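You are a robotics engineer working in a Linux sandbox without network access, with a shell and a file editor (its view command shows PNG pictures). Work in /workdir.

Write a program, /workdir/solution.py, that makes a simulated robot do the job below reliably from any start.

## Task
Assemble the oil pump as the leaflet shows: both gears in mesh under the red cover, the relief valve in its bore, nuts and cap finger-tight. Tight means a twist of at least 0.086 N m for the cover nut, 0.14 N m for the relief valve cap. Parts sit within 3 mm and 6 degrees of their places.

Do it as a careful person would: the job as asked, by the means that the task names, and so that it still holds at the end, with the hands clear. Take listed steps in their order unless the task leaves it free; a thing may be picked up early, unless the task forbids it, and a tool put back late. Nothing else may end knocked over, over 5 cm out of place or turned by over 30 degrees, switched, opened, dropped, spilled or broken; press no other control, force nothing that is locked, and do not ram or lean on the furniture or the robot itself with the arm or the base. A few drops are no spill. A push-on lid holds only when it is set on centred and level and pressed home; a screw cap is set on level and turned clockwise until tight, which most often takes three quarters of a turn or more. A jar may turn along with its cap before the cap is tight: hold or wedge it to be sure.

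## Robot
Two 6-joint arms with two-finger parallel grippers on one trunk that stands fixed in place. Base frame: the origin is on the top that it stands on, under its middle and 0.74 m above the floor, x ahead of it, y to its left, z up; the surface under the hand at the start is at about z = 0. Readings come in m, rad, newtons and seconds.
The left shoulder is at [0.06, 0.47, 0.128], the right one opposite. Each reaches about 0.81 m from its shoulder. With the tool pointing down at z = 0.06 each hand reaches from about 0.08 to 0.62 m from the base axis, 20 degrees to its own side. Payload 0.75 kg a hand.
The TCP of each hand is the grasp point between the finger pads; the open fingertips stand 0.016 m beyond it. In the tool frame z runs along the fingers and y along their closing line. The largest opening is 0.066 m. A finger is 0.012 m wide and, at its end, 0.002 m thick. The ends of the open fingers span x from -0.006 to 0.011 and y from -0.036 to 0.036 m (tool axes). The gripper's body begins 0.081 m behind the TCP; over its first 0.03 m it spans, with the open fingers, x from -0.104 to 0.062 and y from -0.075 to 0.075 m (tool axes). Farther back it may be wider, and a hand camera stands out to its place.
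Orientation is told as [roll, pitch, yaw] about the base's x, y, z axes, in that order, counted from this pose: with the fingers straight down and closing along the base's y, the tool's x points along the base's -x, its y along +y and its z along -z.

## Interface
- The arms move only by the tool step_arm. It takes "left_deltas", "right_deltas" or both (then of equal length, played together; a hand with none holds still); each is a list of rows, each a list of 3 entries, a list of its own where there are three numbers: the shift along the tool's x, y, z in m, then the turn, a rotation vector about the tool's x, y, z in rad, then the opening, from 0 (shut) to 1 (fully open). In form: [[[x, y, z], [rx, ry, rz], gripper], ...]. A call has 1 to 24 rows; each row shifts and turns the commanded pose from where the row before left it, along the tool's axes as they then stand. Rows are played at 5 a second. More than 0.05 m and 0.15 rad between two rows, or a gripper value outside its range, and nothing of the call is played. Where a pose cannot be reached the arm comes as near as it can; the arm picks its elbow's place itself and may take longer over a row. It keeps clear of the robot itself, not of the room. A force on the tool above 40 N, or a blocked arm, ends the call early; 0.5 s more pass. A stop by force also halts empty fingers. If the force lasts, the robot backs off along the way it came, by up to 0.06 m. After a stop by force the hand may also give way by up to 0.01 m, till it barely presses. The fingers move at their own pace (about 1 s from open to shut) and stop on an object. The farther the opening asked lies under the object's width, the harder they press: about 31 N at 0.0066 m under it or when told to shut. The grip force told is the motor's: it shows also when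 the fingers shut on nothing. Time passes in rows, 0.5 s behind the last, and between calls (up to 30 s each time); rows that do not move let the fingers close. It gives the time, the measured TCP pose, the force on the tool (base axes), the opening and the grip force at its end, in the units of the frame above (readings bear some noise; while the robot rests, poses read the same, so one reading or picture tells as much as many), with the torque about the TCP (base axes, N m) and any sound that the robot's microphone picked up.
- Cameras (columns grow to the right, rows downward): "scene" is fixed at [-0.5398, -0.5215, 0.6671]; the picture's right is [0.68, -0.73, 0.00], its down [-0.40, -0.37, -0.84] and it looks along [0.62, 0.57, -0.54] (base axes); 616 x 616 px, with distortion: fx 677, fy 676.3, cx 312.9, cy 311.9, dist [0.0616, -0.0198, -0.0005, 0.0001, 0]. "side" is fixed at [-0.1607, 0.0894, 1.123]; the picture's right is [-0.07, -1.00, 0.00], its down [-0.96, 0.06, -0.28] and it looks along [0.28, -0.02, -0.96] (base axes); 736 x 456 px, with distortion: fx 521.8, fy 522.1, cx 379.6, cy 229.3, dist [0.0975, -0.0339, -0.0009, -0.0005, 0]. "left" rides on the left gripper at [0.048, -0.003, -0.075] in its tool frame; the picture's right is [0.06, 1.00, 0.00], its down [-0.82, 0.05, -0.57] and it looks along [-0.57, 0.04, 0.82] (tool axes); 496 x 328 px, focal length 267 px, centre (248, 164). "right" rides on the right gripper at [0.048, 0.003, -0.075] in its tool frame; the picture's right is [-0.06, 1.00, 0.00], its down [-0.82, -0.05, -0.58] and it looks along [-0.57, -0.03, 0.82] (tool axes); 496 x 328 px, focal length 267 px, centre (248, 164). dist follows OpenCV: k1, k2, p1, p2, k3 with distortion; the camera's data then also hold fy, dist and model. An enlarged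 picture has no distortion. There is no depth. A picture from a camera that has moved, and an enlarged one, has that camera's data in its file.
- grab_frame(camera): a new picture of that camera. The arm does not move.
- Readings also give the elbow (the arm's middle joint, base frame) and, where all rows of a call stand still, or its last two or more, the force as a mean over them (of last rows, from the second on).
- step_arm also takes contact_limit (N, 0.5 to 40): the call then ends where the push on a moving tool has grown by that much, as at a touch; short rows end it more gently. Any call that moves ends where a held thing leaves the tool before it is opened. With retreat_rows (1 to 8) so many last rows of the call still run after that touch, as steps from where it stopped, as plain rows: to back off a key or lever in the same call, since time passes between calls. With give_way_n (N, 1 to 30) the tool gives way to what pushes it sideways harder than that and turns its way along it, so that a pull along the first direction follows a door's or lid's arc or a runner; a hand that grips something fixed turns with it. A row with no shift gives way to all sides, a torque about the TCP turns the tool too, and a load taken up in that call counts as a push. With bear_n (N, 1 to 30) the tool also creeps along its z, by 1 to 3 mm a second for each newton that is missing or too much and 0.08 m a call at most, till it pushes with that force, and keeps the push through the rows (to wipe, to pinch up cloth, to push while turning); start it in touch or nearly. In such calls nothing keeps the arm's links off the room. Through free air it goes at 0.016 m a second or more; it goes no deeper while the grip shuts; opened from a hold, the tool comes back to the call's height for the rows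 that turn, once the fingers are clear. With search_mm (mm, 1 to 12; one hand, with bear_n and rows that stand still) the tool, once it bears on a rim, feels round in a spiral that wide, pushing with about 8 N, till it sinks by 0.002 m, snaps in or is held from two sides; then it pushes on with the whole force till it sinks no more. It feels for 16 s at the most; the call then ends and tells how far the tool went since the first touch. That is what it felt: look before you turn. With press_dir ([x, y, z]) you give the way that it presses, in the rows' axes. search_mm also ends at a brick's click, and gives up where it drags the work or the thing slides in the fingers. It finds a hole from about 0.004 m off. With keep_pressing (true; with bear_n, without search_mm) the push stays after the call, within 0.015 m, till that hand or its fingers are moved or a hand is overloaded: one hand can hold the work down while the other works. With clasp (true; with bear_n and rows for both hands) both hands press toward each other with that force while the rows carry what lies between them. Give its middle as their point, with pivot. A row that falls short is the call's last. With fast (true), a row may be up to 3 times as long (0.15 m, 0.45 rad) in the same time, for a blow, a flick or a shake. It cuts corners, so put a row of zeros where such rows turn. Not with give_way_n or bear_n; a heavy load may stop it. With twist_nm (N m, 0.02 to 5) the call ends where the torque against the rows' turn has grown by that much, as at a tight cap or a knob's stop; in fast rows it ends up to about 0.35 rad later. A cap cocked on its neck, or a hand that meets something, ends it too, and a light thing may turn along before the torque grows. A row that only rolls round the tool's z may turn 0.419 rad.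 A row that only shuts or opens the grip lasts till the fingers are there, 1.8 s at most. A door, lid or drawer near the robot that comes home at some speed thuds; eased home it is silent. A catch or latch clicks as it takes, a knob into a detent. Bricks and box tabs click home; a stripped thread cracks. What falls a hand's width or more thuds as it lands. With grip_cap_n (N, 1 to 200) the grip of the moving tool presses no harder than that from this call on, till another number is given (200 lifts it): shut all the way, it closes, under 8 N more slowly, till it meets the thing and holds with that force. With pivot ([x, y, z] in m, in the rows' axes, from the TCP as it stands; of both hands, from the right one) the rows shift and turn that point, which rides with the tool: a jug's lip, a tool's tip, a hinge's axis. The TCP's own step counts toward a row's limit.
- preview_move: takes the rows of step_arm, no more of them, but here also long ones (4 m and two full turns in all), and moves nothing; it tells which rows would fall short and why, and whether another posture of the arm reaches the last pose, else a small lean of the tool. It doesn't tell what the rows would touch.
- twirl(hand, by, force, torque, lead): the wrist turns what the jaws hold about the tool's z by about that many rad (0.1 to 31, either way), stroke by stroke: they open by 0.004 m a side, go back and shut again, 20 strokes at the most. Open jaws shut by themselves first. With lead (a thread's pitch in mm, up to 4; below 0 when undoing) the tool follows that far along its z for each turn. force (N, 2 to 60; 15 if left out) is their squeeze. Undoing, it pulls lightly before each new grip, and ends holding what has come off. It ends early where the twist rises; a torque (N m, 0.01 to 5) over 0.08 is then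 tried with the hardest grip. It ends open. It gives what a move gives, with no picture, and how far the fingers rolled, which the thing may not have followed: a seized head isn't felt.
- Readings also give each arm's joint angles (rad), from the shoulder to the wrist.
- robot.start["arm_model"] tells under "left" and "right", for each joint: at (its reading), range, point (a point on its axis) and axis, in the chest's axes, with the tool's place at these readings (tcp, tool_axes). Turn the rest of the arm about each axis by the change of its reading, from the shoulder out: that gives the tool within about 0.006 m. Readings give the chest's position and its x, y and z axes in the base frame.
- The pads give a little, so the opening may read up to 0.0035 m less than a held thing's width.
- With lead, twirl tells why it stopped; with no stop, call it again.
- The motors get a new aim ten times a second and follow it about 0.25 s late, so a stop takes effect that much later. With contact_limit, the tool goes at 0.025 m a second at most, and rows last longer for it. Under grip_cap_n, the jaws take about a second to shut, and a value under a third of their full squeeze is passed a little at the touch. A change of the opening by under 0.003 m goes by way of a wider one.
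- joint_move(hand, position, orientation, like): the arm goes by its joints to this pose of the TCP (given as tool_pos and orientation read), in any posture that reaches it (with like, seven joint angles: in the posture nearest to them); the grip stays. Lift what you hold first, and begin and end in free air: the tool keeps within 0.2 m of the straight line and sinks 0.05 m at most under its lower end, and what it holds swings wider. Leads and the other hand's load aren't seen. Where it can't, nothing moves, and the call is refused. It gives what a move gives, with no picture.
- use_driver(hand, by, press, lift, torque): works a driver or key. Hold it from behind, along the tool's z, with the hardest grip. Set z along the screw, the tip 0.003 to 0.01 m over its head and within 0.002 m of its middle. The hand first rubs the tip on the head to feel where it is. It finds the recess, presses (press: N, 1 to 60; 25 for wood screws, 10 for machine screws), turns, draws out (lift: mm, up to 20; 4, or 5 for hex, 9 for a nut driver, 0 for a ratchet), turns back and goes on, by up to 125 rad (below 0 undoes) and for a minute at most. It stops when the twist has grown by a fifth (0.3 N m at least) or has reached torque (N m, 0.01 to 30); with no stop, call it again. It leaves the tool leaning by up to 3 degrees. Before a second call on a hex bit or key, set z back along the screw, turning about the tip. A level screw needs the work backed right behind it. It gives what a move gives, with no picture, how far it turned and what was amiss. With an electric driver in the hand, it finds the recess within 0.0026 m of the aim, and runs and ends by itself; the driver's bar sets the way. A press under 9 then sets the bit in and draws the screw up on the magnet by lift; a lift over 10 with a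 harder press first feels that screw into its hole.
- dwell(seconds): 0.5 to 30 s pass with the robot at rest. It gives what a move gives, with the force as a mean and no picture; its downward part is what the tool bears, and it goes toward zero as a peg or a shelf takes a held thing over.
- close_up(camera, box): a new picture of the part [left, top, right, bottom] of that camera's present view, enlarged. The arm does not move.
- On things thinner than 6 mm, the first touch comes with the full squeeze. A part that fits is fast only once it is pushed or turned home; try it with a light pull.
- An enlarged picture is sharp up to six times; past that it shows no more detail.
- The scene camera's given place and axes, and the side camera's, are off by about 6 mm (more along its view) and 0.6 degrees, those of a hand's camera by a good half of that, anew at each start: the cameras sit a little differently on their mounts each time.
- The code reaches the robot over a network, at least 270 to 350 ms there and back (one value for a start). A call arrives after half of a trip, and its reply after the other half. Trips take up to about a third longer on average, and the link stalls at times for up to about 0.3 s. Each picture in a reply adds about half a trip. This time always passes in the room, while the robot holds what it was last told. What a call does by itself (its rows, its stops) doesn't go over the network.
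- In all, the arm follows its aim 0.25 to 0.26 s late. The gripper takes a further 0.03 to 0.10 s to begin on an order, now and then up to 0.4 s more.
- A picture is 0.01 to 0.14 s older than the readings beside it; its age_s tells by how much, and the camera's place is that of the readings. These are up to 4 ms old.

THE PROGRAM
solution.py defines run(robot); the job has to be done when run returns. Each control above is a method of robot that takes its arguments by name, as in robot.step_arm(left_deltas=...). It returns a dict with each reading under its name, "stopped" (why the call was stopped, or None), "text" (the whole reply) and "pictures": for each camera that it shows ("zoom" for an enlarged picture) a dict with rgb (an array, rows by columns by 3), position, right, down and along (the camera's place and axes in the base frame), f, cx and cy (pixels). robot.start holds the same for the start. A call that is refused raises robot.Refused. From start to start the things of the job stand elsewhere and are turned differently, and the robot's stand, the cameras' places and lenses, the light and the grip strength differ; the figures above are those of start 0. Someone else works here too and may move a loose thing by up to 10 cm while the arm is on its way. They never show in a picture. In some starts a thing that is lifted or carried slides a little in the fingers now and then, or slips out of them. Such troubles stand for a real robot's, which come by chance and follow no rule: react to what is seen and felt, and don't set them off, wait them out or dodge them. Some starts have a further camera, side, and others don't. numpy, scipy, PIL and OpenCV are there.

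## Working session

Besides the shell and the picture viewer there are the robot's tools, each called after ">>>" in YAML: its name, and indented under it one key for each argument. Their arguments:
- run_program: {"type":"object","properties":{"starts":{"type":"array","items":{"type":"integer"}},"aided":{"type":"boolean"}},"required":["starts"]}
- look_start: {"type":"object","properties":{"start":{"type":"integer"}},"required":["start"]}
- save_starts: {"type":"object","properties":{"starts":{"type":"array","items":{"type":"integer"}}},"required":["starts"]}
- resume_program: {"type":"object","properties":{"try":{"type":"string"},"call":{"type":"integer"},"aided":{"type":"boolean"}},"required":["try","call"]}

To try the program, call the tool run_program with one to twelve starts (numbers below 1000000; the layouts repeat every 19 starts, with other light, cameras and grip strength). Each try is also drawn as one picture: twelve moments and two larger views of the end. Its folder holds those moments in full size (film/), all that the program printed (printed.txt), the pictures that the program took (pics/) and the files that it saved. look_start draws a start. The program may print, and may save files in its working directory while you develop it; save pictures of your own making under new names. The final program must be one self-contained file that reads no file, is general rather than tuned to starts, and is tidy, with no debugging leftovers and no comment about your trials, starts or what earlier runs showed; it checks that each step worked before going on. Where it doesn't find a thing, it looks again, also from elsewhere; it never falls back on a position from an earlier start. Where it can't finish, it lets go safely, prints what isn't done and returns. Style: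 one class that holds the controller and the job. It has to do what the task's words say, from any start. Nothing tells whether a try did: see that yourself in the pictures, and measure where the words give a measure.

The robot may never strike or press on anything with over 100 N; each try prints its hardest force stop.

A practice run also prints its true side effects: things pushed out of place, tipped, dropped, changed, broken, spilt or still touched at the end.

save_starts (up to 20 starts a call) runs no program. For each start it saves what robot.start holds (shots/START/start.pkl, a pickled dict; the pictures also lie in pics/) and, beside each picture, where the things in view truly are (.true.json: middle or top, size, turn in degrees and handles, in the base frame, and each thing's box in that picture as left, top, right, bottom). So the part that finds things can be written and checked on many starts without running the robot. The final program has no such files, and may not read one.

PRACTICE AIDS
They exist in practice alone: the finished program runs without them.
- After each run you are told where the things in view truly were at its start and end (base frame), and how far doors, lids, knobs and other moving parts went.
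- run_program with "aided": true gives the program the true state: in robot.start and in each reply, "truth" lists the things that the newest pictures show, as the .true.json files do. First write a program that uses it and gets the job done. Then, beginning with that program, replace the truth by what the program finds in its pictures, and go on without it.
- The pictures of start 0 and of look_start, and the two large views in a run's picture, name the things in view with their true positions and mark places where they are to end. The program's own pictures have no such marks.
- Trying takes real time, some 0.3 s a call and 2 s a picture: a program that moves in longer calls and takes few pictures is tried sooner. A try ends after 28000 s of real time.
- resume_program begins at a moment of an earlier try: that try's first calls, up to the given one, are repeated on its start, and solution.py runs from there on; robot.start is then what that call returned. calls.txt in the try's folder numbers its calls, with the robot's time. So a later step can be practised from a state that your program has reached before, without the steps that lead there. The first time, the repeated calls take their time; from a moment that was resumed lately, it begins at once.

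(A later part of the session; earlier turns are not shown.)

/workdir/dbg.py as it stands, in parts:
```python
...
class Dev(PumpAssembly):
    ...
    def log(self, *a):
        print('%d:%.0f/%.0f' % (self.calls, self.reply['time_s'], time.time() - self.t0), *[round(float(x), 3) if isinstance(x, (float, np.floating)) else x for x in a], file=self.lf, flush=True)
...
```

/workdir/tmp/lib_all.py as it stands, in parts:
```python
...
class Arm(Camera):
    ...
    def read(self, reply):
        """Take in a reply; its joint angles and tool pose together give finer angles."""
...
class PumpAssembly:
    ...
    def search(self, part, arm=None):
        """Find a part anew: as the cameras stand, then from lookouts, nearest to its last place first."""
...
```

```bash
cd /workdir && cat > hs.py <<'E'
import sys,re,glob,numpy as np
for d in sorted(glob.glob('runs/%s_*'%sys.argv[1])):
    L=open(d+'/log.txt').read().split('\n')
    for i,l in enumerate(L):
        if 'hold change' in l:
            v=np.array(re.search(r'\[(.*?)\]',l).group(1).split(),float); p=L[i+1].split()
            if np.abs(v[:3]).max()>1.2 or np.abs(v[3:5]).max()>2.5 or float(p[4])<0.62: print(d[5:],l.split()[0],v,p[1],p[2],p[4],p[5])
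E
python3 hs.py 019; sed -n '/^95:/,/^112:/p' runs/019_start2/log.txt | cut -c1-140
```

```text
019_start2 190:325/449 [ 0.79  0.15  1.29 -0.24  1.77 -0.  ] #69 held_nut 0.851 228
019_start3 85:170/230 [-0.67  0.02  1.76  1.13 -0.29 -4.64] #43 held_idler 0.696 355
019_start5 488:804/1209 [ 0.11 -0.01 -0.77 -0.45 -3.66  0.06] #128 held_spring 0.745 274
019_start6 57:111/160 [ 0.17 -0.36 -0.19  0.29 -0.04  0.7 ] #33 held_drive 0.608 530
019_start6 124:220/294 [ 5.95  0.61  1.14 -0.2   3.03  1.03] #53 held_cover 0.442 450
019_start6 127:223/300 [-1.51  0.46  2.15 -1.51 -0.83  0.6 ] #55 held_cover 0.494 443
019_start6 134:232/316 [-3.13 -0.82  3.04  0.8  -3.24 -1.47] #57 held_cover 0.953 448
95:177/255 gap 12.2 force 32.2
96:177/256     TRUE idler [182. 279.   0.] -38.0 0
96:177/256 hold change [ 0.09  0.39  0.21  0.01  0.17 -0.17] gap 12.2
96:177/256 #40 held_idler share 0.8 454 T [178.51 278.87  -0.25] yaw -0.9 tilt 0.2 lm None
97:179/258 SETBACK the idler has left the fingers
98:180/259 SETBACK the left arm was stopped: stopped in row 1 (left hand): the held thing left the tool; the commanded pose is now the measu
101:185/263 PLAN idler 9.647 left 0 True
103:188/265 travel left 4 [180.41 276.19 110.17] [-0.63  0.19 -0.87  0.08  0.13  0.24]
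104:188/266     TRUE idler [179. 283.   0.] -42.0 0
104:188/267 #41 look_idler share 0.819 553 T [175.29 282.33   0.1 ] yaw -5.4 tilt 0.0 lm 11
105:191/269 settle 1 [ 0.2   1.36 -0.24 -0.06  0.02 -0.2 ]
106:191/270 #42 look_idler share 0.801 564 T [175.63 282.34  -0.06] yaw -5.4 tilt 0.0 lm 11
109:197/274 settle 3 [-0.01 -0.23  0.9   0.01 -0.15  0.25]
110:198/276 gap 12.2 force 33.0
111:198/277 hold change [-0.11  0.28  0.32 -0.34  0.04 -0.17] gap 12.2
111:198/277 #43 held_idler share 0.766 453 T [175.93 282.38  -0.38] yaw -5.3 tilt 0.3 lm None
113:201/281     TRUE idler [178. 284.  22.] -42.0 0
113:201/281 hold change [ 0.15  0.16 -0.05 -0.16  0.09 -0.09] gap 12.2
113:201/281 #44 held_idler share 0.791 450 T [174.52 284.78  22.26] yaw -5.2 tilt 0.8 lm None
114:207/288 travel left 4 [203.75   6.65 114.1 ] [ 0.59 -0.34  2.28 -0.2  -0.34  0.09]
115:207/290     TRUE idler [205.  10.  57.] -64.0 1
115:207/290 hold change [ 0.22 -0.25 -0.28  0.27  0.12  0.39] gap 12.2
115:207/290 #45 held_idler share 0.813 455 T [202.27   9.96  58.94] yaw -27.4 tilt 0.7 lm None
116:207/292 #46 look_body share 0.8 551 T [210.6   -6.74   0.11] yaw 114.8 tilt 0.0 lm 5
117:210/294 settle 1 [ 0.89  0.1   0.76 -0.36 -0.18  0.26]
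118:210/295     TRUE idler [205.  10.  38.] -63.0 0
118:210/295 hold change [-0.37  0.39  0.52 -0.45 -0.09 -0.95] gap 12.2
118:210/295 #47 held_idler share 0.773 441 T [202.65   9.09  37.74] yaw -26.1 tilt 0.4 lm None
119:210/297     TRUE idler [205.  10.  38.] -63.0 0
119:210/297 #48 look_body share 0.765 468 T [210.4   -6.38   0.16] yaw 115.0 tilt 0.0 lm 5
120:213/299 settle 1 [ 0.01  0.42 -1.07 -0.14  0.02 -0.02]
121:214/301 lower [ -0.31  -0.61 -19.45  -0.01  -0.1   -0.11] [1.4, -2.5, 2.2]
122:216/303 lower [  0.03  -0.17 -13.4   -0.18  -0.     0.05] [1.4, -3.4, 2.1]
123:217/306 lower [-0.01 -0.1  -6.97 -0.05  0.18  0.12] [2.5, -4.1, 1.9]
124:219/308 lower [-0.14  0.19 -2.79 -0.02  0.08  0.02] [0.8, -3.3, 2.2]
125:220/311 lower [-0.32 -0.    0.46  0.02  0.08  0.02] [0.5, -3.2, 6.9]
125:220/311 SHORT idler -1.458
129:225/317     TRUE idler [206.  10.  12.] -64.0 0
129:225/317 #49 look_body share 0.83 921 T [210.32  -6.41  -0.23] yaw 114.7 tilt 0.0 lm 5
130:225/318 on body [ 0.14  0.15 -0.25  0.16  0.35 -0.71]
130:225/318 #50 onbody_idler share 0.742 561 T [202.83   9.56  11.42] yaw -27.6 tilt 0.4 lm None
130:225/318 STATE DONE idler cpu 59.895
130:225/318 left [ 2.27 -1.42 -3.27  0.2   0.21  0.09] [-0.1   0.01 -0.   -0.36  1.59 -1.48  0.   -0.   -0.04 -0.08  0.01  0.  ] [ 0.26 -1.8
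130:225/318 right [ 2.14  3.76 -0.38  0.02  0.13 -0.04] [ 0.58 -0.01  0.14 -1.07  0.61 -0.68  0.    0.05 -0.11  0.16 -0.03  0.  ] [-2.8   1.
130:225/318 PLAN cover 23.518 left 0 True
131:232/323 travel left 4 [ 87.81 164.45  86.4 ] [-0.45  1.28 -0.44  0.3  -0.07 -0.28]
132:232/324 #51 look_cover share 0.947 453 T [ 88.5  165.76  -0.1 ] yaw -31.3 tilt 0.0 lm 10
133:234/326 settle 1 [ 0.37  0.31 -1.59  0.34 -0.02  0.52]
134:234/327 #52 look_cover share 0.941 456 T [ 88.6  165.82  -0.19] yaw -31.4 tilt 0.0 lm 10
136:238/330 settle 2 [ 0.12  0.58  0.24  0.18 -0.03 -0.05]
137:240/332 gap 55.8 force 33.0
138:240/333 hold change [ 0.02  0.58  0.18  0.28  0.26 -0.14] gap 55.8
138:240/333 #53 held_cover share 0.919 447 T [ 88.31 165.32  -0.37] yaw -31.3 tilt 0.4 lm None
140:242/336     TRUE cover [ 91. 167.  24.] -32.0 0
140:242/337 hold change [-0.02 -0.    0.08  0.01  0.    0.03] gap 55.8
140:242/337 #54 held_cover share 0.915 447 T [ 87.78 165.79  23.36] yaw -31.4 tilt 0.6 lm None
141:249/344 travel left 4 [210.58  -7.18 127.82] [-1.2  -1.15  1.93 -0.2  -0.06  0.05]
142:249/346     TRUE cover [215.  -6. 107.] 114.0 0
142:249/346 hold change [ 0.11 -0.09 -0.    0.   -0.02  0.21] gap 55.8
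142:249/346 #55 held_cover share 0.948 459 T [211.67  -5.11 107.08] yaw 114.5 tilt 0.2 lm None
143:249/347     TRUE cover [215.  -6. 107.] 115.0 0
143:249/348 #56 look_body share 0.887 319 T [210.43  -6.03  -0.14] yaw 114.2 tilt 0.0 lm 5
144:252/350 settle 1 [ 0.43 -0.84  2.28 -0.24 -0.15 -0.33]
145:252/351     TRUE cover [213.  -5.  84.] 114.0 0
145:252/351 hold change [-0.02 -0.05 -0.05  0.08  0.03 -0.03] gap 55.8
145:252/351 #57 held_cover share 0.941 459 T [209.91  -5.14  84.63] yaw 114.6 tilt 0.3 lm None
146:252/353     TRUE cover [212.  -5.  84.] 114.0 0
146:252/353 #58 look_body share 0.897 282 T [210.75  -6.87   0.03] yaw 114.5 tilt 0.0 lm 5
150:259/362 settle 3 [-0.74  0.03 -0.86 -0.05 -0.09  0.16]
151:260/364 lower [  1.22   1.35 -34.1   -0.08   0.11   0.14] [2.4, -5.0, 11.3]
152:262/367 lower [  1.22   1.57 -33.96   0.55   0.11  -0.15] [1.4, -7.1, 14.3]
152:262/367 SHORT cover 32.956
153:264/370 SETBACK the cover did not go in
154:265/372 travel left 4 [210.86  -7.68 127.8 ] [-0.3   0.13 -0.34  0.24  0.08  0.  ]
155:265/374     TRUE cover [214.  -7. 110.] 114.0 0
155:265/374 hold change [ 0.    0.04  0.03 -0.06 -0.04  0.04] gap 55.8
155:265/374 #59 held_cover share 0.948 459 T [211.12  -7.05 109.34] yaw 114.4 tilt 0.3 lm None
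156:265/375 #60 look_body share 0.889 307 T [210.4   -6.09  -0.17] yaw 114.2 tilt 0.0 lm 5
160:272/384 settle 3 [ 1.02  1.02 -1.32  0.18  0.11  0.33]
161:272/385     TRUE cover [212.  -7.  88.] 114.0 0
161:272/385 hold change [-0.04 -0.01  0.   -0.02  0.01  0.  ] gap 55.8
161:272/385 #61 held_cover share 0.935 459 T [209.43  -7.21  88.15] yaw 113.9 tilt 0.2 lm None
162:272/386 #62 look_body share 0.891 294 T [210.73  -6.85  -0.02] yaw 114.7 tilt 0.0 lm 5
164:277/391 settle 2 [ 0.39 -0.49  0.45 -0.26 -0.07 -0.12]
165:278/393 lower [ -0.28   0.15 -32.2    0.14   0.09  -0.13] [0.0, -2.7, 1.4]
166:280/395 lower [ -0.27   0.13 -27.43   0.15   0.1   -0.12] [0.4, -3.2, 2.2]
167:281/397 lower [ -0.36  -0.01 -22.33   0.13   0.09  -0.12] [0.8, -3.1, 1.4]
168:283/399 lower [ -0.32  -0.31 -17.76   0.14   0.1   -0.12] [0.6, -3.5, 2.1]
169:284/401 lower [  0.03  -1.32 -11.76  -0.6   -0.15   0.2 ] [-1.1, 2.8, 1.2]
170:286/404 lower [-0.07  0.04 -5.14 -0.41 -0.05 -0.25] [2.2, -2.2, 1.6]
171:287/407 lower [-0.03  0.04 -0.7  -0.03 -0.11  0.22] [1.0, -3.8, 4.9]
171:287/407 SHORT cover -0.304
175:292/412     TRUE drive [221. -23.  12.] -50.0 0
175:292/412     TRUE idler [206.   9.  12.] -64.0 0
175:292/412     TRUE cover [213.  -7.  48.] 114.0 0
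175:292/413 #63 look_body share 0.861 466 T [210.52  -6.08  -0.09] yaw 114.7 tilt 0.0 lm 5
176:292/414 on body [-0.53  0.32 -0.03  0.15 -0.13 -0.13]
176:292/414 #64 onbody_cover share 0.918 417 T [210.46  -6.69  47.88] yaw 114.5 tilt 0.2 lm None
176:292/414 STATE DONE cover cpu 63.164
176:292/414 left [ 2.46 -1.32 -3.31  0.2   0.19  0.1 ] [-0.14  0.14 -0.24 -0.36  1.7  -1.53  0.   -0.01 -0.01 -0.25 -0.    0.  ] [-0.84 -3.1
176:292/414 right [ 2.13  3.7  -0.33  0.01  0.13 -0.04] [ 0.55 -0.03  0.04 -1.03  0.59 -0.68  0.    0.06 -0.09  0.19 -0.04  0.  ] [-2.8   1.
176:292/414 PLAN nut 29.285 right 0 True
178:302/420 travel left 4 [330. 470. 170.] [-0.32  1.41  0.36  0.03 -0.1   0.38]
180:311/429 travel right 4 [  47.89 -103.22   71.41] [ 1.4  -0.95 -1.38 -0.31 -0.01 -0.26]
181:311/430 #65 look_nut share 0.929 394 T [  47.93 -103.31    0.21] yaw 1.7 tilt 0.0 lm 2
182:314/432 settle 1 [-0.29  0.11 -1.98  0.06  0.21 -0.03]
183:314/433 #66 look_nut share 0.913 389 T [  48.   -103.31    0.31] yaw 1.7 tilt 0.0 lm 2
184:316/434 settle 1 [-0.32 -0.35 -1.54  0.02  0.23 -0.09]
185:318/436 gap 13.0 force 32.9
186:318/437     TRUE nut [  51. -102.    0.] 62.0 0
186:318/437 hold change [-0.67 -0.02  0.34  0.03 -0.23  0.16] gap 13.0
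186:318/437 #67 held_nut share 0.863 226 T [  48.33 -103.89   -0.02] yaw 1.5 tilt 0.2 lm None
188:320/441     TRUE nut [  51. -103.   25.] 62.0 0
188:320/441 hold change [ 0.    0.07 -0.03 -0.3  -0.42 -0.28] gap 13.0
188:320/441 #68 held_nut share 0.829 228 T [  48.49 -104.62   25.39] yaw 1.8 tilt 0.7 lm None
189:325/447 travel right 4 [190.16  38.51 124.12] [ 1.18  0.4   0.18 -0.14  0.2   0.1 ]
190:325/449     TRUE nut [192.  38. 102.] 69.0 2
190:325/449 hold change [ 0.79  0.15  1.29 -0.24  1.77 -0.  ] gap 13.0
190:325/449 #69 held_nut share 0.851 228 T [188.74  38.67 102.55] yaw 9.6 tilt 1.8 lm None
191:325/451 #70 look_body share 0.837 498 T [210.88  -6.37  -0.39] yaw 114.5 tilt 0.0 lm 5
194:331/458 settle 3 [-0.48  0.31 -2.65 -0.53  0.16 -0.17]
195:331/459     TRUE nut [194.  37.  84.] 69.0 1
195:331/459 hold change [-0.09 -0.    0.35 -0.24  0.19  0.05] gap 13.0
195:331/459 #71 held_nut share 0.855 227 T [191.13  38.01  83.92] yaw 9.7 tilt 0.9 lm None
196:331/460 #72 look_body share 0.835 399 T [210.97  -5.94  -0.44] yaw 114.5 tilt 0.0 lm 5
198:335/465 settle 2 [-0.38  0.21 -0.25 -0.13  0.04 -0.15]
199:337/467 lower [  0.52  -0.54 -13.72  -0.01   0.07   0.28] [0.6, 1.1, 3.1]
200:338/470 lower [ 0.66 -0.22 -9.03  0.03 -0.06  0.3 ] [0.9, 3.2, 6.5]
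201:340/474 lower [ 0.69 -0.13 -8.93  0.02 -0.08 -0.1 ] [-0.4, 0.9, 9.6]
201:340/474 SHORT nut 0.726
205:345/480     TRUE body [213.42  -6.14   0.  ] 115.0 0
205:345/480     TRUE nut [193.  38.  70.] 69.0 0
205:345/481 #73 look_body share 0.843 559 T [210.78  -5.96  -0.49] yaw 114.7 tilt 0.0 lm 5
206:345/482 on body [ 0.35  0.16  0.58 -0.11 -0.08 -0.12]
206:345/482 #74 onbody_nut share 0.919 395 T [190.    38.8   69.29] yaw 9.6 tilt 0.1 lm None
206:345/482 SWEEP 21.002 left 240.0
208:355/490 travel right 4 [ 330. -470.  170.] [-0.77  1.41 -2.72 -0.02  0.13 -0.36]
210:363/497 travel left 4 [190.    38.8  113.29] [-1.34  0.18 -2.22  0.44  0.13 -0.13]
211:363/500 #75 look_body share 0.89 173 T [210.56  -6.47  -0.01] yaw 115.0 tilt 0.0 lm 5
212:363/501 on body [ 0.6   0.1   0.04 -0.62  0.2  -0.05]
212:363/501 #76 onbody_nut share 0.926 407 T [189.52  38.44  69.82] yaw 9.8 tilt 0.6 lm None
213:367/503 settle 1 [ 0.34  0.68 -1.25  0.18  0.02 -0.05]
214:368/505 settle 1 [-0.41  0.56 -1.07  0.11 -0.01 -0.22]
215:370/508 regrip 13.0 [-1.19  0.28 -0.51  0.07 -0.11 -0.3 ]
217:375/520 swift 4.189 to turn 33.51 twist 0.02 None [-0.87  0.38  0.41]
220:379/526     TRUE nut [193.  38.  69.] -170.0 0
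220:379/526 on body [-0.11 -0.25 -0.38 -0.48  0.41  0.92]
220:379/526 #77 onbody_nut share 0.887 391 T [190.13  37.95  68.63] yaw 130.7 tilt 0.6 lm None
223:384/530 settle 3 [-0.58 -0.46  0.32 -0.12  0.27  0.15]
224:386/533 regrip 13.0 [-0.46 -0.26 -0.09 -0.18  0.22  0.12]
226:391/545 swift 4.189 to turn 29.322 twist 0.02 None [-0.96 -0.79  0.5 ]
229:396/551     TRUE body [214.51  -6.32   0.  ] 114.0 0
229:396/551     TRUE drive [221. -22.  12.] -51.0 0
229:396/551     TRUE idler [207.  10.  12.] -65.0 0
229:396/551     TRUE cover [214.  -7.  48.] 113.0 0
229:396/551     TRUE nut [194.  39.  68.] -49.0 0
229:396/551 on body [ 0.05 -1.77  0.52  0.1   0.54  0.73]
229:396/551 #78 onbody_nut share 0.873 386 T [191.45  38.74  68.35] yaw -108.5 tilt 0.6 lm None
229:396/551 settle 0 [ 0.06 -0.5  -0.66 -0.4   0.36  0.46]
230:397/553 regrip 13.0 [-0.09 -0.34 -0.77 -0.32  0.39 -0.04]
232:402/564 swift 4.189 to turn 25.133 twist 0.01 None [-0.31 -0.54 -0.17]
235:406/571     TRUE body [214.59  -5.51   0.  ] 113.0 0
235:406/571     TRUE cover [214.  -6.  48.] 113.0 0
235:406/571     TRUE nut [195.  39.  67.] 72.0 0
235:406/571 on body [-0.36 -0.52  3.88 -0.4   0.84  7.06]
235:406/571 #79 onbody_nut share 0.354 362 T [190.48  37.84  71.44] yaw 18.5 tilt 0.9 lm None
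235:406/571 SETBACK the nut is not on its thread
238:412/576 SWEEP 21.631 left 240.0
239:414/578 travel left 4 [189.86  37.95 111.55] [ 0.65 -0.2   0.1   0.02  0.   -0.24]
240:414/579 #80 look_body share 0.799 209 T [211.53  -6.06   0.06] yaw 114.1 tilt 0.0 lm 5
241:414/580 on body [ 0.28 -0.13  0.39 -0.57  0.27  1.37]
241:414/580 #81 onbody_nut share 0.903 414 T [191.5   38.97  68.01] yaw 12.0 tilt 0.6 lm None
242:418/583 settle 1 [-0.34 -0.68  1.06 -0.22 -0.07 -0.18]
243:420/584 settle 1 [-0.34 -0.05 -1.45  0.34 -0.01  0.08]
244:422/586 regrip 13.0 [-0.23 -0.23 -1.25  0.33 -0.02  0.08]
246:426/597 swift 4.189 to turn 20.944 twist 0.03 None [-0.86 -0.67 -0.26]
249:431/603     TRUE nut [195.  39.  66.] -168.0 0
249:431/604 on body [ 0.65 -0.35 -0.63 -0.33  0.62 -0.03]
249:431/604 #82 onbody_nut share 0.873 402 T [191.56  39.4   66.58] yaw 131.9 tilt 0.7 lm None
251:434/607 settle 2 [-0.18 -0.24 -0.85  0.11  0.15 -0.17]
252:436/610 regrip 13.0 [-0.26  0.06 -1.24  0.21 -0.02 -0.26]
254:441/622 swift 4.189 to turn 16.755 twist 0.04 None [-0.58 -0.15 -0.52]
257:446/627     TRUE nut [195.  39.  65.] -48.0 0
257:446/627 on body [ 0.67 -0.31 -0.15 -0.43  0.59  0.44]
257:446/627 #83 onbody_nut share 0.899 378 T [191.51  39.39  65.63] yaw -107.6 tilt 0.7 lm None
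258:448/629 settle 1 [ 0.23 -0.37  1.16 -0.29 -0.03 -0.28]
259:449/631 regrip 13.0 [ 0.12 -0.43  1.16 -0.28 -0.08 -0.31]
261:454/643 swift 4.189 to turn 12.566 twist 0.02 None [-0.09 -0.69  1.87]
264:458/649     TRUE drive [221. -21.  12.] -51.0 0
264:458/649     TRUE idler [207.  11.  12.] -65.0 0
264:458/649     TRUE nut [195.  40.  65.] 73.0 0
264:458/649 on body [ 1.18 -0.24  0.19 -0.91  0.39  0.9 ]
264:458/649 #84 onbody_nut share 0.875 399 T [191.24  39.83  65.01] yaw 13.3 tilt 1.0 lm None
264:458/649 settle 0 [-0.7   0.2   0.54 -0.35  0.11 -0.11]
265:460/651 regrip 13.0 [-0.4   0.25  0.5  -0.33 -0.01 -0.18]
267:465/664 swift 4.189 to turn 8.378 twist 0.0 None [-0.98 -0.16  1.09]
270:469/670     TRUE nut [195.  40.  64.] -166.0 0
270:469/671 on body [ 1.03 -0.28  0.07 -0.43  0.61  1.25]
270:469/671 #85 onbody_nut share 0.826 385 T [191.33  39.72  64.29] yaw 134.5 tilt 0.7 lm None
273:474/675 settle 3 [ 0.24 -0.12  0.15  0.03  0.02 -0.21]
274:476/679 regrip 13.0 [-0.07 -0.41  0.34  0.02  0.02 -0.25]
276:481/694 swift 4.189 to turn 4.189 twist 0.0 None [-0.19 -0.67  1.08]
279:485/701     TRUE body [213.51  -5.32   0.  ] 114.0 0
279:485/701     TRUE cover [214.  -6.  48.] 114.0 0
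279:485/701     TRUE nut [194.  40.  63.] -45.0 0
279:485/701 on body [ 1.45  0.02  0.12 -0.35  1.    0.26]
279:485/701 #86 onbody_nut share 0.817 360 T [190.89  39.98  63.61] yaw -105.2 tilt 1.1 lm None
< truncated lines 215-411 >
...0.17]
459:781/1211 #116 look_plunger share 0.778 316 T [ 317.12 -402.34    0.35] yaw 3.2 tilt 0.0 lm 9
463:788/1215 settle 3 [ 0.66  0.39  1.04  0.03 -0.38  0.07]
464:789/1216 gap 5.3 force 32.9
465:789/1217     TRUE plunger [ 319. -402.    0.] -127.0 1
465:789/1217 hold change [ 0.18  0.25  0.01 -0.72  0.36 -0.15] gap 5.3
465:789/1217 #117 held_plunger share 0.716 211 T [ 317.4  -402.22    0.34] yaw 3.4 tilt 0.8 lm None
467:791/1220     TRUE plunger [ 320. -403.   25.] -127.0 0
467:791/1220 hold change [ 0.13 -0.12 -0.28  0.21  0.07 -0.36] gap 5.3
467:791/1220 #118 held_plunger share 0.829 210 T [ 319.47 -402.     25.28] yaw 3.5 tilt 0.7 lm None
469:799/1229 travel right 4 [167.27 -23.41 127.22] [ 3.25  0.12 -0.25 -0.53  0.08 -0.05]
470:799/1229     TRUE plunger [164. -25.  85.] -1.0 1
470:799/1229 hold change [ 0.49 -0.32 -1.13  0.74 -0.49  1.74] gap 5.6
470:799/1229 #119 held_plunger share 0.813 225 T [161.23 -25.86  86.35] yaw 140.8 tilt 1.0 lm None
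471:799/1231 #120 look_body share 0.818 570 T [210.85  -7.48  -0.11] yaw 111.8 tilt 0.0 lm 13
473:804/1234 settle 2 [-0.62 -0.49 -0.41  0.25  0.16  0.11]
474:804/1235     TRUE plunger [168. -25.  62.] -1.0 0
474:804/1235 hold change [ 0.21  0.13 -0.84 -0.03 -0.22  0.89] gap 5.6
474:804/1235 #121 held_plunger share 0.846 227 T [164.92 -25.79  64.13] yaw 140.8 tilt 0.3 lm None
475:804/1237 #122 look_body share 0.839 510 T [210.97  -7.13  -0.17] yaw 111.9 tilt 0.0 lm 13
479:811/1244 settle 3 [-0.52  0.76  1.08  0.12 -0.25 -0.12]
480:813/1247 lower [  0.57   0.06 -20.56   0.23  -0.12   0.29] [0.8, 0.2, 3.5]
481:814/1250 lower [  0.41   0.56 -14.16   0.37  -0.01  -0.07] [0.0, 1.4, 3.5]
482:816/1252 lower [ 0.55  0.8  -8.12  0.06 -0.08 -0.14] [0.1, 1.3, 3.0]
483:817/1254 lower [ 0.38  0.36 -3.42 -0.09 -0.12  0.11] [-0.9, 2.1, 7.0]
484:819/1257 lower [ 0.54  0.3  -3.3  -0.1   0.02  0.3 ] [0.4, 1.6, 12.9]
484:819/1257 SHORT plunger 2.296
488:824/1261     TRUE idler [207.   9.  12.] -67.0 0
488:824/1261     TRUE plunger [167. -25.  34.] 0.0 0
488:824/1262 #123 look_body share 0.846 709 T [210.83  -6.84  -0.05] yaw 112.0 tilt 0.0 lm 13
489:824/1263 on body [ 0.25  0.37  1.39  0.2  -0.02 -7.91]
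489:824/1263 #124 onbody_plunger share 0.753 231 T [164.04 -25.5   35.34] yaw 134.1 tilt 0.2 lm None
489:824/1263 STATE DONE plunger cpu 77.717
489:824/1263 left [ 2.51 -1.28 -3.28  0.19  0.21  0.1 ] [-0.18  0.1  -0.27 -0.36  1.69 -1.56  0.   -0.01  0.   -0.29  0.05  0.  ] [-2.29  2.
489:824/1263 right [ 2.14  3.83 -0.32  0.03  0.17 -0.03] [ 0.53  0.2   0.19 -1.03  0.78 -0.69  0.    0.03 -0.2   0.45 -0.01  0.  ] [-3.63  7
489:824/1263 PLAN spring 6.249 right 0 True
490:828/1265 travel right 4 [ 214.9  -134.74   87.59] [ 0.64 -0.89 -0.01 -0.21 -0.03 -0.07]
491:828/1266 #125 look_spring share 0.884 352 T [ 213.37 -137.29    0.16] yaw 1.2 tilt 0.0 lm 4
492:830/1268 settle 1 [-0.79 -0.33 -1.09 -0.07  0.06  0.12]
493:830/1269 #126 look_spring share 0.809 351 T [ 213.25 -137.39    0.14] yaw 0.0 tilt 0.0 lm 4
495:834/1271 settle 2 [-0.11 -0.37  0.69  0.04  0.2   0.35]
496:836/1273 gap 10.9 force 32.7
497:836/1274 hold change [-0.1   0.17  0.49  0.88 -1.65  1.03] gap 10.9
497:836/1274 #127 held_spring share 0.766 265 T [ 213.15 -137.22   -0.35] yaw -1.0 tilt 1.9 lm None
499:838/1277     TRUE spring [ 215. -137.   25.] 153.0 0
499:838/1277 hold change [-0.07 -0.03  0.27 -0.11  0.01  1.46] gap 10.9
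499:838/1277 #128 held_spring share 0.816 266 T [ 213.6  -136.69   24.01] yaw -2.6 tilt 1.8 lm None
500:842/1281 travel right 4 [168.22 -23.29 132.08] [ 0.41  0.46  0.41  0.04 -0.01 -0.23]
501:842/1282     TRUE spring [166. -26.  97.] 138.0 2
501:842/1282 hold change [ 0.45 -0.08 -0.4  -0.08 -0.14  1.43] gap 10.8
501:842/1282 #129 held_spring share 0.715 260 T [163.93 -26.52  96.99] yaw -24.1 tilt 0.1 lm None
502:842/1284 #130 look_body share 0.8 615 T [211.3   -7.25  -0.14] yaw 111.8 tilt 0.0 lm 13
503:845/1286 settle 1 [ 0.08  0.66  1.42 -0.12 -0.02 -0.05]
504:845/1287     TRUE spring [167. -27.  73.] 139.0 2
504:845/1287 hold change [ 0.02  0.03 -0.02 -0.01 -0.04  1.59] gap 10.8
504:845/1287 #131 held_spring share 0.796 260 T [164.74 -26.38  73.47] yaw -24.8 tilt 0.1 lm None
505:845/1288 #132 look_body share 0.797 556 T [211.48  -6.82   0.01] yaw 111.8 tilt 0.0 lm 13
508:850/1295 settle 3 [-0.06  0.32 -0.72  0.12 -0.02  0.15]
509:852/1297 lower [ -0.91   0.68 -18.78   0.23   0.06   0.14] [-0.5, 1.2, 2.8]
510:853/1301 lower [ -0.66   1.06 -13.12   0.04   0.02  -0.06] [0.5, 0.7, 3.8]
511:855/1305 lower [ 0.34  1.05 -5.83  0.46 -0.15  0.37] [0.8, -0.7, 2.9]
512:856/1307 lower [ 0.56 -0.29 -1.58  0.16 -0.21 -0.07] [-0.1, 0.4, 3.9]
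513:858/1311 lower [ 0.69 -0.26 -0.62  0.01  0.03 -0.35] [0.8, 4.1, 13.6]
513:858/1311 SHORT spring -0.378
517:863/1316     TRUE plunger [167. -25.  34.] 1.0 0
517:863/1316     TRUE spring [166. -25.  48.] 141.0 0
517:863/1317 #133 look_body share 0.803 690 T [211.14  -6.71  -0.16] yaw 111.9 tilt 0.0 lm 13
518:863/1318 on body [ 0.55  0.5   0.64 -0.25  0.35 16.38]
518:863/1318 #134 onbody_spring share 0.798 322 T [164.1  -25.07  48.49] yaw -6.7 tilt 0.4 lm None
518:863/1318 STATE DONE spring cpu 80.065
518:863/1318 left [ 2.51 -1.28 -3.28  0.19  0.21  0.1 ] [-0.18  0.09 -0.26 -0.36  1.69 -1.57  0.   -0.01  0.   -0.29  0.04  0.  ] [-2.29  2.
518:863/1318 right [ 2.09  3.87 -0.33  0.04  0.2  -0.03] [ 0.52  0.23  0.28 -1.01  0.85 -0.71  0.    0.04 -0.25  0.12  0.03  0.  ] [-4.24  5
518:863/1318 PLAN cap 13.502 right 0 True
520:871/1325 travel right 4 [ 272.57 -122.9    94.38] [-0.61 -0.42 -0.91 -0.14  0.1   0.12]
521:871/1326 #135 look_cap share 0.905 409 T [ 272.3  -122.65   -0.51] yaw -2.3 tilt 0.0 lm 8
522:874/1328 settle 1 [-0.34 -1.19 -0.74 -0.02  0.    0.12]
523:874/1328 #136 look_cap share 0.89 428 T [ 272.07 -123.31   -0.36] yaw -2.5 tilt 0.0 lm 8
525:878/1331 settle 2 [-0.06  0.48  0.76  0.07 -0.06 -0.14]
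526:879/1334 gap 26.2 force 33.1
527:879/1335     TRUE cap [ 274. -124.    0.] -3.0 0
527:879/1335 hold change [ 0.13  0.53  0.47 -0.17  0.37  0.17] gap 26.2
527:879/1335 #137 held_cap share 0.886 359 T [ 272.18 -123.84   -0.83] yaw -2.6 tilt 0.4 lm None
529:881/1339     TRUE cap [ 274. -124.   25.] -3.0 0
529:881/1339 hold change [-0.09  0.07  0.05 -0.11 -0.14  0.04] gap 26.2
529:881/1339 #138 held_cap share 0.802 354 T [ 271.88 -123.47   24.23] yaw -2.7 tilt 0.3 lm None
531:890/1351 travel right 4 [164.67 -25.56 134.64] [ 1.65  2.07 -0.29  0.07 -0.14 -0.21]
532:890/1352     TRUE cap [165. -28. 105.] -143.0 0
532:890/1352 hold change [ 0.07 -0.04 -0.14  0.   -0.06 -0.31] gap 26.2
532:890/1352 #139 held_cap share 0.863 371 T [162.98 -27.76 104.41] yaw -142.5 tilt 0.1 lm None
533:890/1353 #140 look_body share 0.855 498 T [210.88  -7.37  -0.14] yaw 111.9 tilt 0.0 lm 13
534:893/1356 settle 1 [0.55 1.01 1.58 0.2  0.14 0.  ]
535:893/1357     TRUE cap [166. -27.  81.] -143.0 0
535:893/1357 hold change [ 0.03  0.03 -0.05  0.02  0.02  0.03] gap 26.2
535:893/1357 #141 held_cap share 0.849 352 T [163.96 -27.1   80.33] yaw -143.2 tilt 0.3 lm None
536:893/1358     TRUE cap [166. -27.  80.] -143.0 0
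536:893/1359 #142 look_body share 0.854 314 T [211.18  -6.94   0.02] yaw 112.0 tilt 0.0 lm 13
540:900/1367 settle 3 [ 0.45 -0.12  1.13  0.02  0.03 -0.02]
541:902/1369 lower [ -0.44   1.42 -25.     0.17   0.02   0.16] [-1.0, -2.2, 1.2]
542:903/1371 lower [  0.07   1.37 -21.26   0.19  -0.01   0.12] [0.3, -0.7, 2.0]
543:905/1373 lower [  1.22   0.69 -18.15   0.16   0.01  -0.03] [-0.3, -1.5, 1.5]
544:906/1375 lower [  0.46  -0.11 -15.6    0.1   -0.04   0.08] [-0.1, 1.5, 3.0]
545:908/1377 lower [  0.52   0.15 -13.04   0.02   0.01   0.06] [-0.6, 1.1, 3.2]
546:909/1379 lower [ -0.63  -0.02 -10.04  -0.    -0.08  -0.32] [0.6, 1.3, 3.1]
547:911/1383 lower [-0.54 -0.3  -7.41  0.05  0.01  0.17] [0.9, 1.6, 3.0]
548:912/1387 lower [-0.44 -0.09 -6.32  0.15  0.   -0.02] [-0.2, 0.5, 11.9]
549:914/1391 lower [-0.35 -0.12 -6.24  0.01  0.01 -0.02] [1.2, 2.8, 17.0]
549:914/1391 SHORT cap -0.761
553:919/1397     TRUE spring [167. -25.  48.] 141.0 0
553:919/1397     TRUE cap [167. -26.  54.] -143.0 0
553:919/1398 #143 look_body share 0.901 345 T [211.31  -6.97  -0.12] yaw 112.0 tilt 0.0 lm 13
554:919/1399 on body [ 0.12 -0.25 -0.5   0.38  0.09  0.03]
554:919/1399 #144 onbody_cap share 0.88 433 T [165.15 -25.53  53.38] yaw -142.9 tilt 0.4 lm None
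554:919/1400 SWEEP 21.012 right 240.0
555:926/1405 travel right 4 [165.14 -25.55 109.37] [-0.11  0.3   1.67 -0.03 -0.07  0.18]
556:926/1406 #145 look_body share 0.865 215 T [211.27  -6.55  -0.02] yaw 111.9 tilt 0.0 lm 13
557:926/1408 on body [-0.08 -0.08  0.36 -0.35 -0.03  0.23]
557:926/1408 #146 onbody_cap share 0.931 465 T [164.99 -25.26  53.84] yaw -142.8 tilt 0.4 lm None
558:930/1410 settle 1 [ 0.73 -0.44 -0.45  0.14 -0.01 -0.25]
559:932/1411 settle 1 [ 0.24  0.02 -0.43  0.13  0.17  0.1 ]
560:933/1415 regrip 26.2 [-0.04  0.28 -0.16  0.12  0.06  0.14]
562:938/1429 swift 4.189 to turn 20.944 twist 0.08 None [0.43 0.17 0.92]
565:943/1435     TRUE cover [213.  -8.  48.] 112.0 0
565:943/1435     TRUE nut [195.  38.  62.] 35.0 0
565:943/1435     TRUE cap [167. -26.  53.] -23.0 0
565:943/1435 on body [-0.31  0.25 -0.36 -0.3  -0.03  0.03]
565:943/1435 #147 onbody_cap share 0.887 417 T [164.77 -25.59  52.48] yaw -22.8 tilt 0.3 lm None
565:943/1435 settle 0 [ 0.15 -0.06 -0.27  0.33  0.03 -0.38]
566:945/1438 regrip 26.2 [ 0.28 -0.18 -0.67  0.25  0.01 -0.78]
568:950/1451 swift 4.189 to turn 16.755 twist 0.02 None [0.09 0.29 0.35]
571:954/1456     TRUE plunger [167. -26.  34.] 1.0 0
571:954/1456     TRUE nut [231. -53.  62.] -115.0 0
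571:954/1456     TRUE cap [167. -26.  52.] 97.0 0
571:954/1456 on body [-0.52  0.52  0.08 -0.41 -0.03 -0.02]
571:954/1456 #148 onbody_cap share 0.872 422 T [164.6  -25.89  51.56] yaw 97.2 tilt 0.4 lm None
571:954/1456 settle 0 [ 0.16 -0.09 -1.14  0.39 -0.12 -0.13]
572:956/1458 regrip 26.2 [ 0.19 -0.19 -1.31  0.35 -0.16 -0.73]
574:961/1470 swift 4.189 to turn 12.566 twist 0.08 None [ 0.16  0.16 -0.57]
577:966/1476     TRUE body [212.66  -7.69   0.  ] 112.0 0
577:966/1476     TRUE idler [207.   8.  12.] -66.0 0
577:966/1476     TRUE spring [166. -26.  48.] 141.0 0
577:966/1476     TRUE cap [167. -26.  51.] -143.0 0
577:966/1476 on body [-0.76  0.78 -0.05 -0.4  -0.09 -0.37]
577:966/1476 #149 onbody_cap share 0.906 417 T [164.45 -26.21  50.51] yaw -143.2 tilt 0.4 lm None
577:966/1476 settle 0 [ 0.49  0.18 -1.75  0.54 -0.19 -0.53]
578:968/1478 regrip 26.2 [ 0.66  0.11 -1.86  0.51 -0.22 -1.33]
580:972/1492 swift 4.189 to turn 8.378 twist 0.04 None [ 0.47  0.7  -1.08]
583:977/1497     TRUE body [212.66  -8.69   0.  ] 112.0 0
583:977/1497     TRUE drive [219. -25.  12.] -53.0 0
583:977/1497     TRUE idler [206.   8.  12.] -67.0 0
583:977/1497     TRUE cover [212.  -9.  48.] 112.0 0
583:977/1497     TRUE plunger [166. -27.  34.] 1.0 0
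583:977/1497     TRUE spring [165. -26.  48.] 141.0 0
583:977/1498     TRUE nut [194.  37.  62.] 36.0 0
583:977/1498     TRUE nut [230. -54.  62.] -115.0 0
583:977/1498     TRUE cap [166. -27.  50.] -22.0 0
583:977/1498 on body [-0.92  0.68  0.38 -2.14 -0.59  0.05]
583:977/1498 #150 onbody_cap share 0.796 422 T [164.6  -26.32  49.89] yaw -23.1 tilt 2.2 lm None
587:983/1503 settle 3 [-0.81  0.05  0.3   0.21 -0.05 -0.38]
588:985/1506 regrip 26.2 [-0.46 -0.19  0.12  0.19 -0.04 -0.41]
590:990/1527 swift 4.189 to turn 4.189 twist 0.03 None [1.54 0.15 0.83]
593:994/1533     TRUE drive [220. -25.  12.] -53.0 0
593:994/1533     TRUE idler [206.   7.  12.] -66.0 0
593:994/1533     TRUE cover [213.  -9.  48.] 112.0 0
593:994/1533     TRUE plunger [167. -27.  34.] 1.0 0
593:994/1533     TRUE spring [166. -27.  48.] 141.0 0
593:994/1533     TRUE nut [195.  37.  62.] 36.0 0
593:994/1533     TRUE nut [231. -54.  62.] -115.0 0
593:994/1533     TRUE cap [167. -27.  49.] 98.0 0
593:994/1534 on body [-1.33  0.54 -0.12 -1.63 -0.64  0.98]
593:994/1534 #151 onbody_cap share 0.817 421 T [164.88 -26.65  48.77] yaw 97.8 tilt 1.7 lm None
594:996/1535 settle 1 [ 0.05 -0.52 -1.2  -0.29  0.06 -0.13]
595:998/1537 regrip 26.2 [-0.26 -0.19 -1.24 -0.29  0.08 -0.11]
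597:1001/1549 swift 2.189 to turn 2.0 twist 0.08 None [ 0.37  0.32 -0.56]
598:1002/1553 inch 1.869 twist 0.12 lag 0.021 gap 26.2
599:1004/1558 inch 1.738 twist 0.04 lag 0.012 gap 26.2
600:1005/1562 inch 1.607 twist 0.05 lag 0.019 gap 26.2
601:1006/1565 inch 1.476 twist 0.08 lag 0.021 gap 26.2
602:1007/1570 inch 1.346 twist 0.09 lag 0.016 gap 26.2
603:1009/1574 inch 1.215 twist 0.05 lag 0.015 gap 26.2
604:1010/1578 inch 1.084 twist 0.08 lag 0.016 gap 26.2
605:1011/1582 inch 0.953 twist 0.05 lag 0.018 gap 26.2
606:1012/1585 inch 0.822 twist 0.03 lag 0.018 gap 26.2
607:1014/1590 inch 0.691 twist 0.07 lag 0.02 gap 26.2
608:1015/1594 inch 0.56 twist 0.01 lag 0.02 gap 26.2
609:1016/1598 inch 0.429 twist 0.0 lag 0.016 gap 26.2
610:1018/1601 inch 0.298 twist 0.06 lag 0.018 gap 26.2
611:1019/1605 inch 0.167 twist 0.0 lag 0.017 gap 26.2
612:1020/1609 inch 0.037 twist 0.11 lag 0.023 gap 26.2
613:1021/1612 inch -0.094 twist 0.18 lag 0.023 gap 26.2
616:1026/1618     TRUE body [213.74  -8.88   0.  ] 111.0 0
616:1026/1618     TRUE idler [207.   8.  12.] -67.0 0
616:1026/1618     TRUE cover [213.  -9.  48.] 111.0 0
616:1026/1618     TRUE plunger [167. -26.  34.] 0.0 0
616:1026/1618     TRUE nut [195.  37.  62.] 35.0 0
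616:1026/1618     TRUE cap [167. -27.  48.] -146.0 0
616:1026/1618 on body [-0.96  0.45  0.06 -1.37 -0.39  1.4 ]
616:1026/1618 #152 onbody_cap share 0.865 421 T [164.83 -26.27  47.8 ] yaw -146.2 tilt 1.4 lm None
617:1028/1620 settle 1 [ 0.55 -0.37  1.3   0.1   0.04 -0.25]
618:1030/1622 regrip 26.2 [ 0.16 -0.5   1.3   0.08  0.17 -0.04]
619:1031/1624 swift 0.0 to turn -0.094 twist 0 None [ 0.16 -0.5   1.3 ]
620:1032/1628 inch -0.225 twist 0.29 lag 0.022 gap 26.2
624:1037/1633     TRUE body [212.74  -7.88   0.  ] 111.0 0
624:1037/1633     TRUE spring [166. -26.  48.] 140.0 0
624:1037/1633     TRUE nut [231. -54.  62.] -116.0 0
624:1037/1633     TRUE cap [166. -26.  48.] -153.0 0
624:1037/1634 #153 look_body share 0.964 112 T [210.63  -7.45  -0.02] yaw 111.7 tilt 0.0 lm 13
625:1037/1635 on body [  0.2   -0.12  -0.31  -0.32  -0.04 -24.07]
625:1037/1635 #154 onbody_cap share 0.855 427 T [164.23 -25.74  47.67] yaw 87.7 tilt 0.3 lm None
625:1037/1635 STATE DONE cap cpu 85.548
625:1037/1635 left [ 2.51 -1.29 -3.29  0.19  0.21  0.1 ] [-0.18  0.11 -0.28 -0.36  1.69 -1.58  0.   -0.01  0.01 -0.29  0.04  0.  ] [-2.29  2
625:1037/1635 right [ 2.2   3.9  -0.37  0.05  0.18 -0.03] [ 0.52  0.27  0.24 -1.02  0.86 -0.71  0.    0.03 -0.24  0.19  0.03  0.  ] [-5.26  
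627:1048/1642 travel right 4 [ 330. -470.  170.] [-3.77 -2.1   1.2  -0.19 -0.4  -0.37]
627:1048/1642 STATE end cpu 85.899
627:1048/1642 left [ 2.51 -1.29 -3.29  0.19  0.21  0.1 ] [-0.18  0.11 -0.28 -0.36  1.69 -1.58  0.   -0.01  0.01 -0.29  0.04  0.  ] [-2.29  2
627:1048/1642 right [ 2.2   3.9  -0.37  0.05  0.18 -0.03] [ 0.52  0.27  0.24 -1.02  0.86 -0.71  0.    0.03 -0.24  0.19  0.03  0.  ] [-7.09  
```

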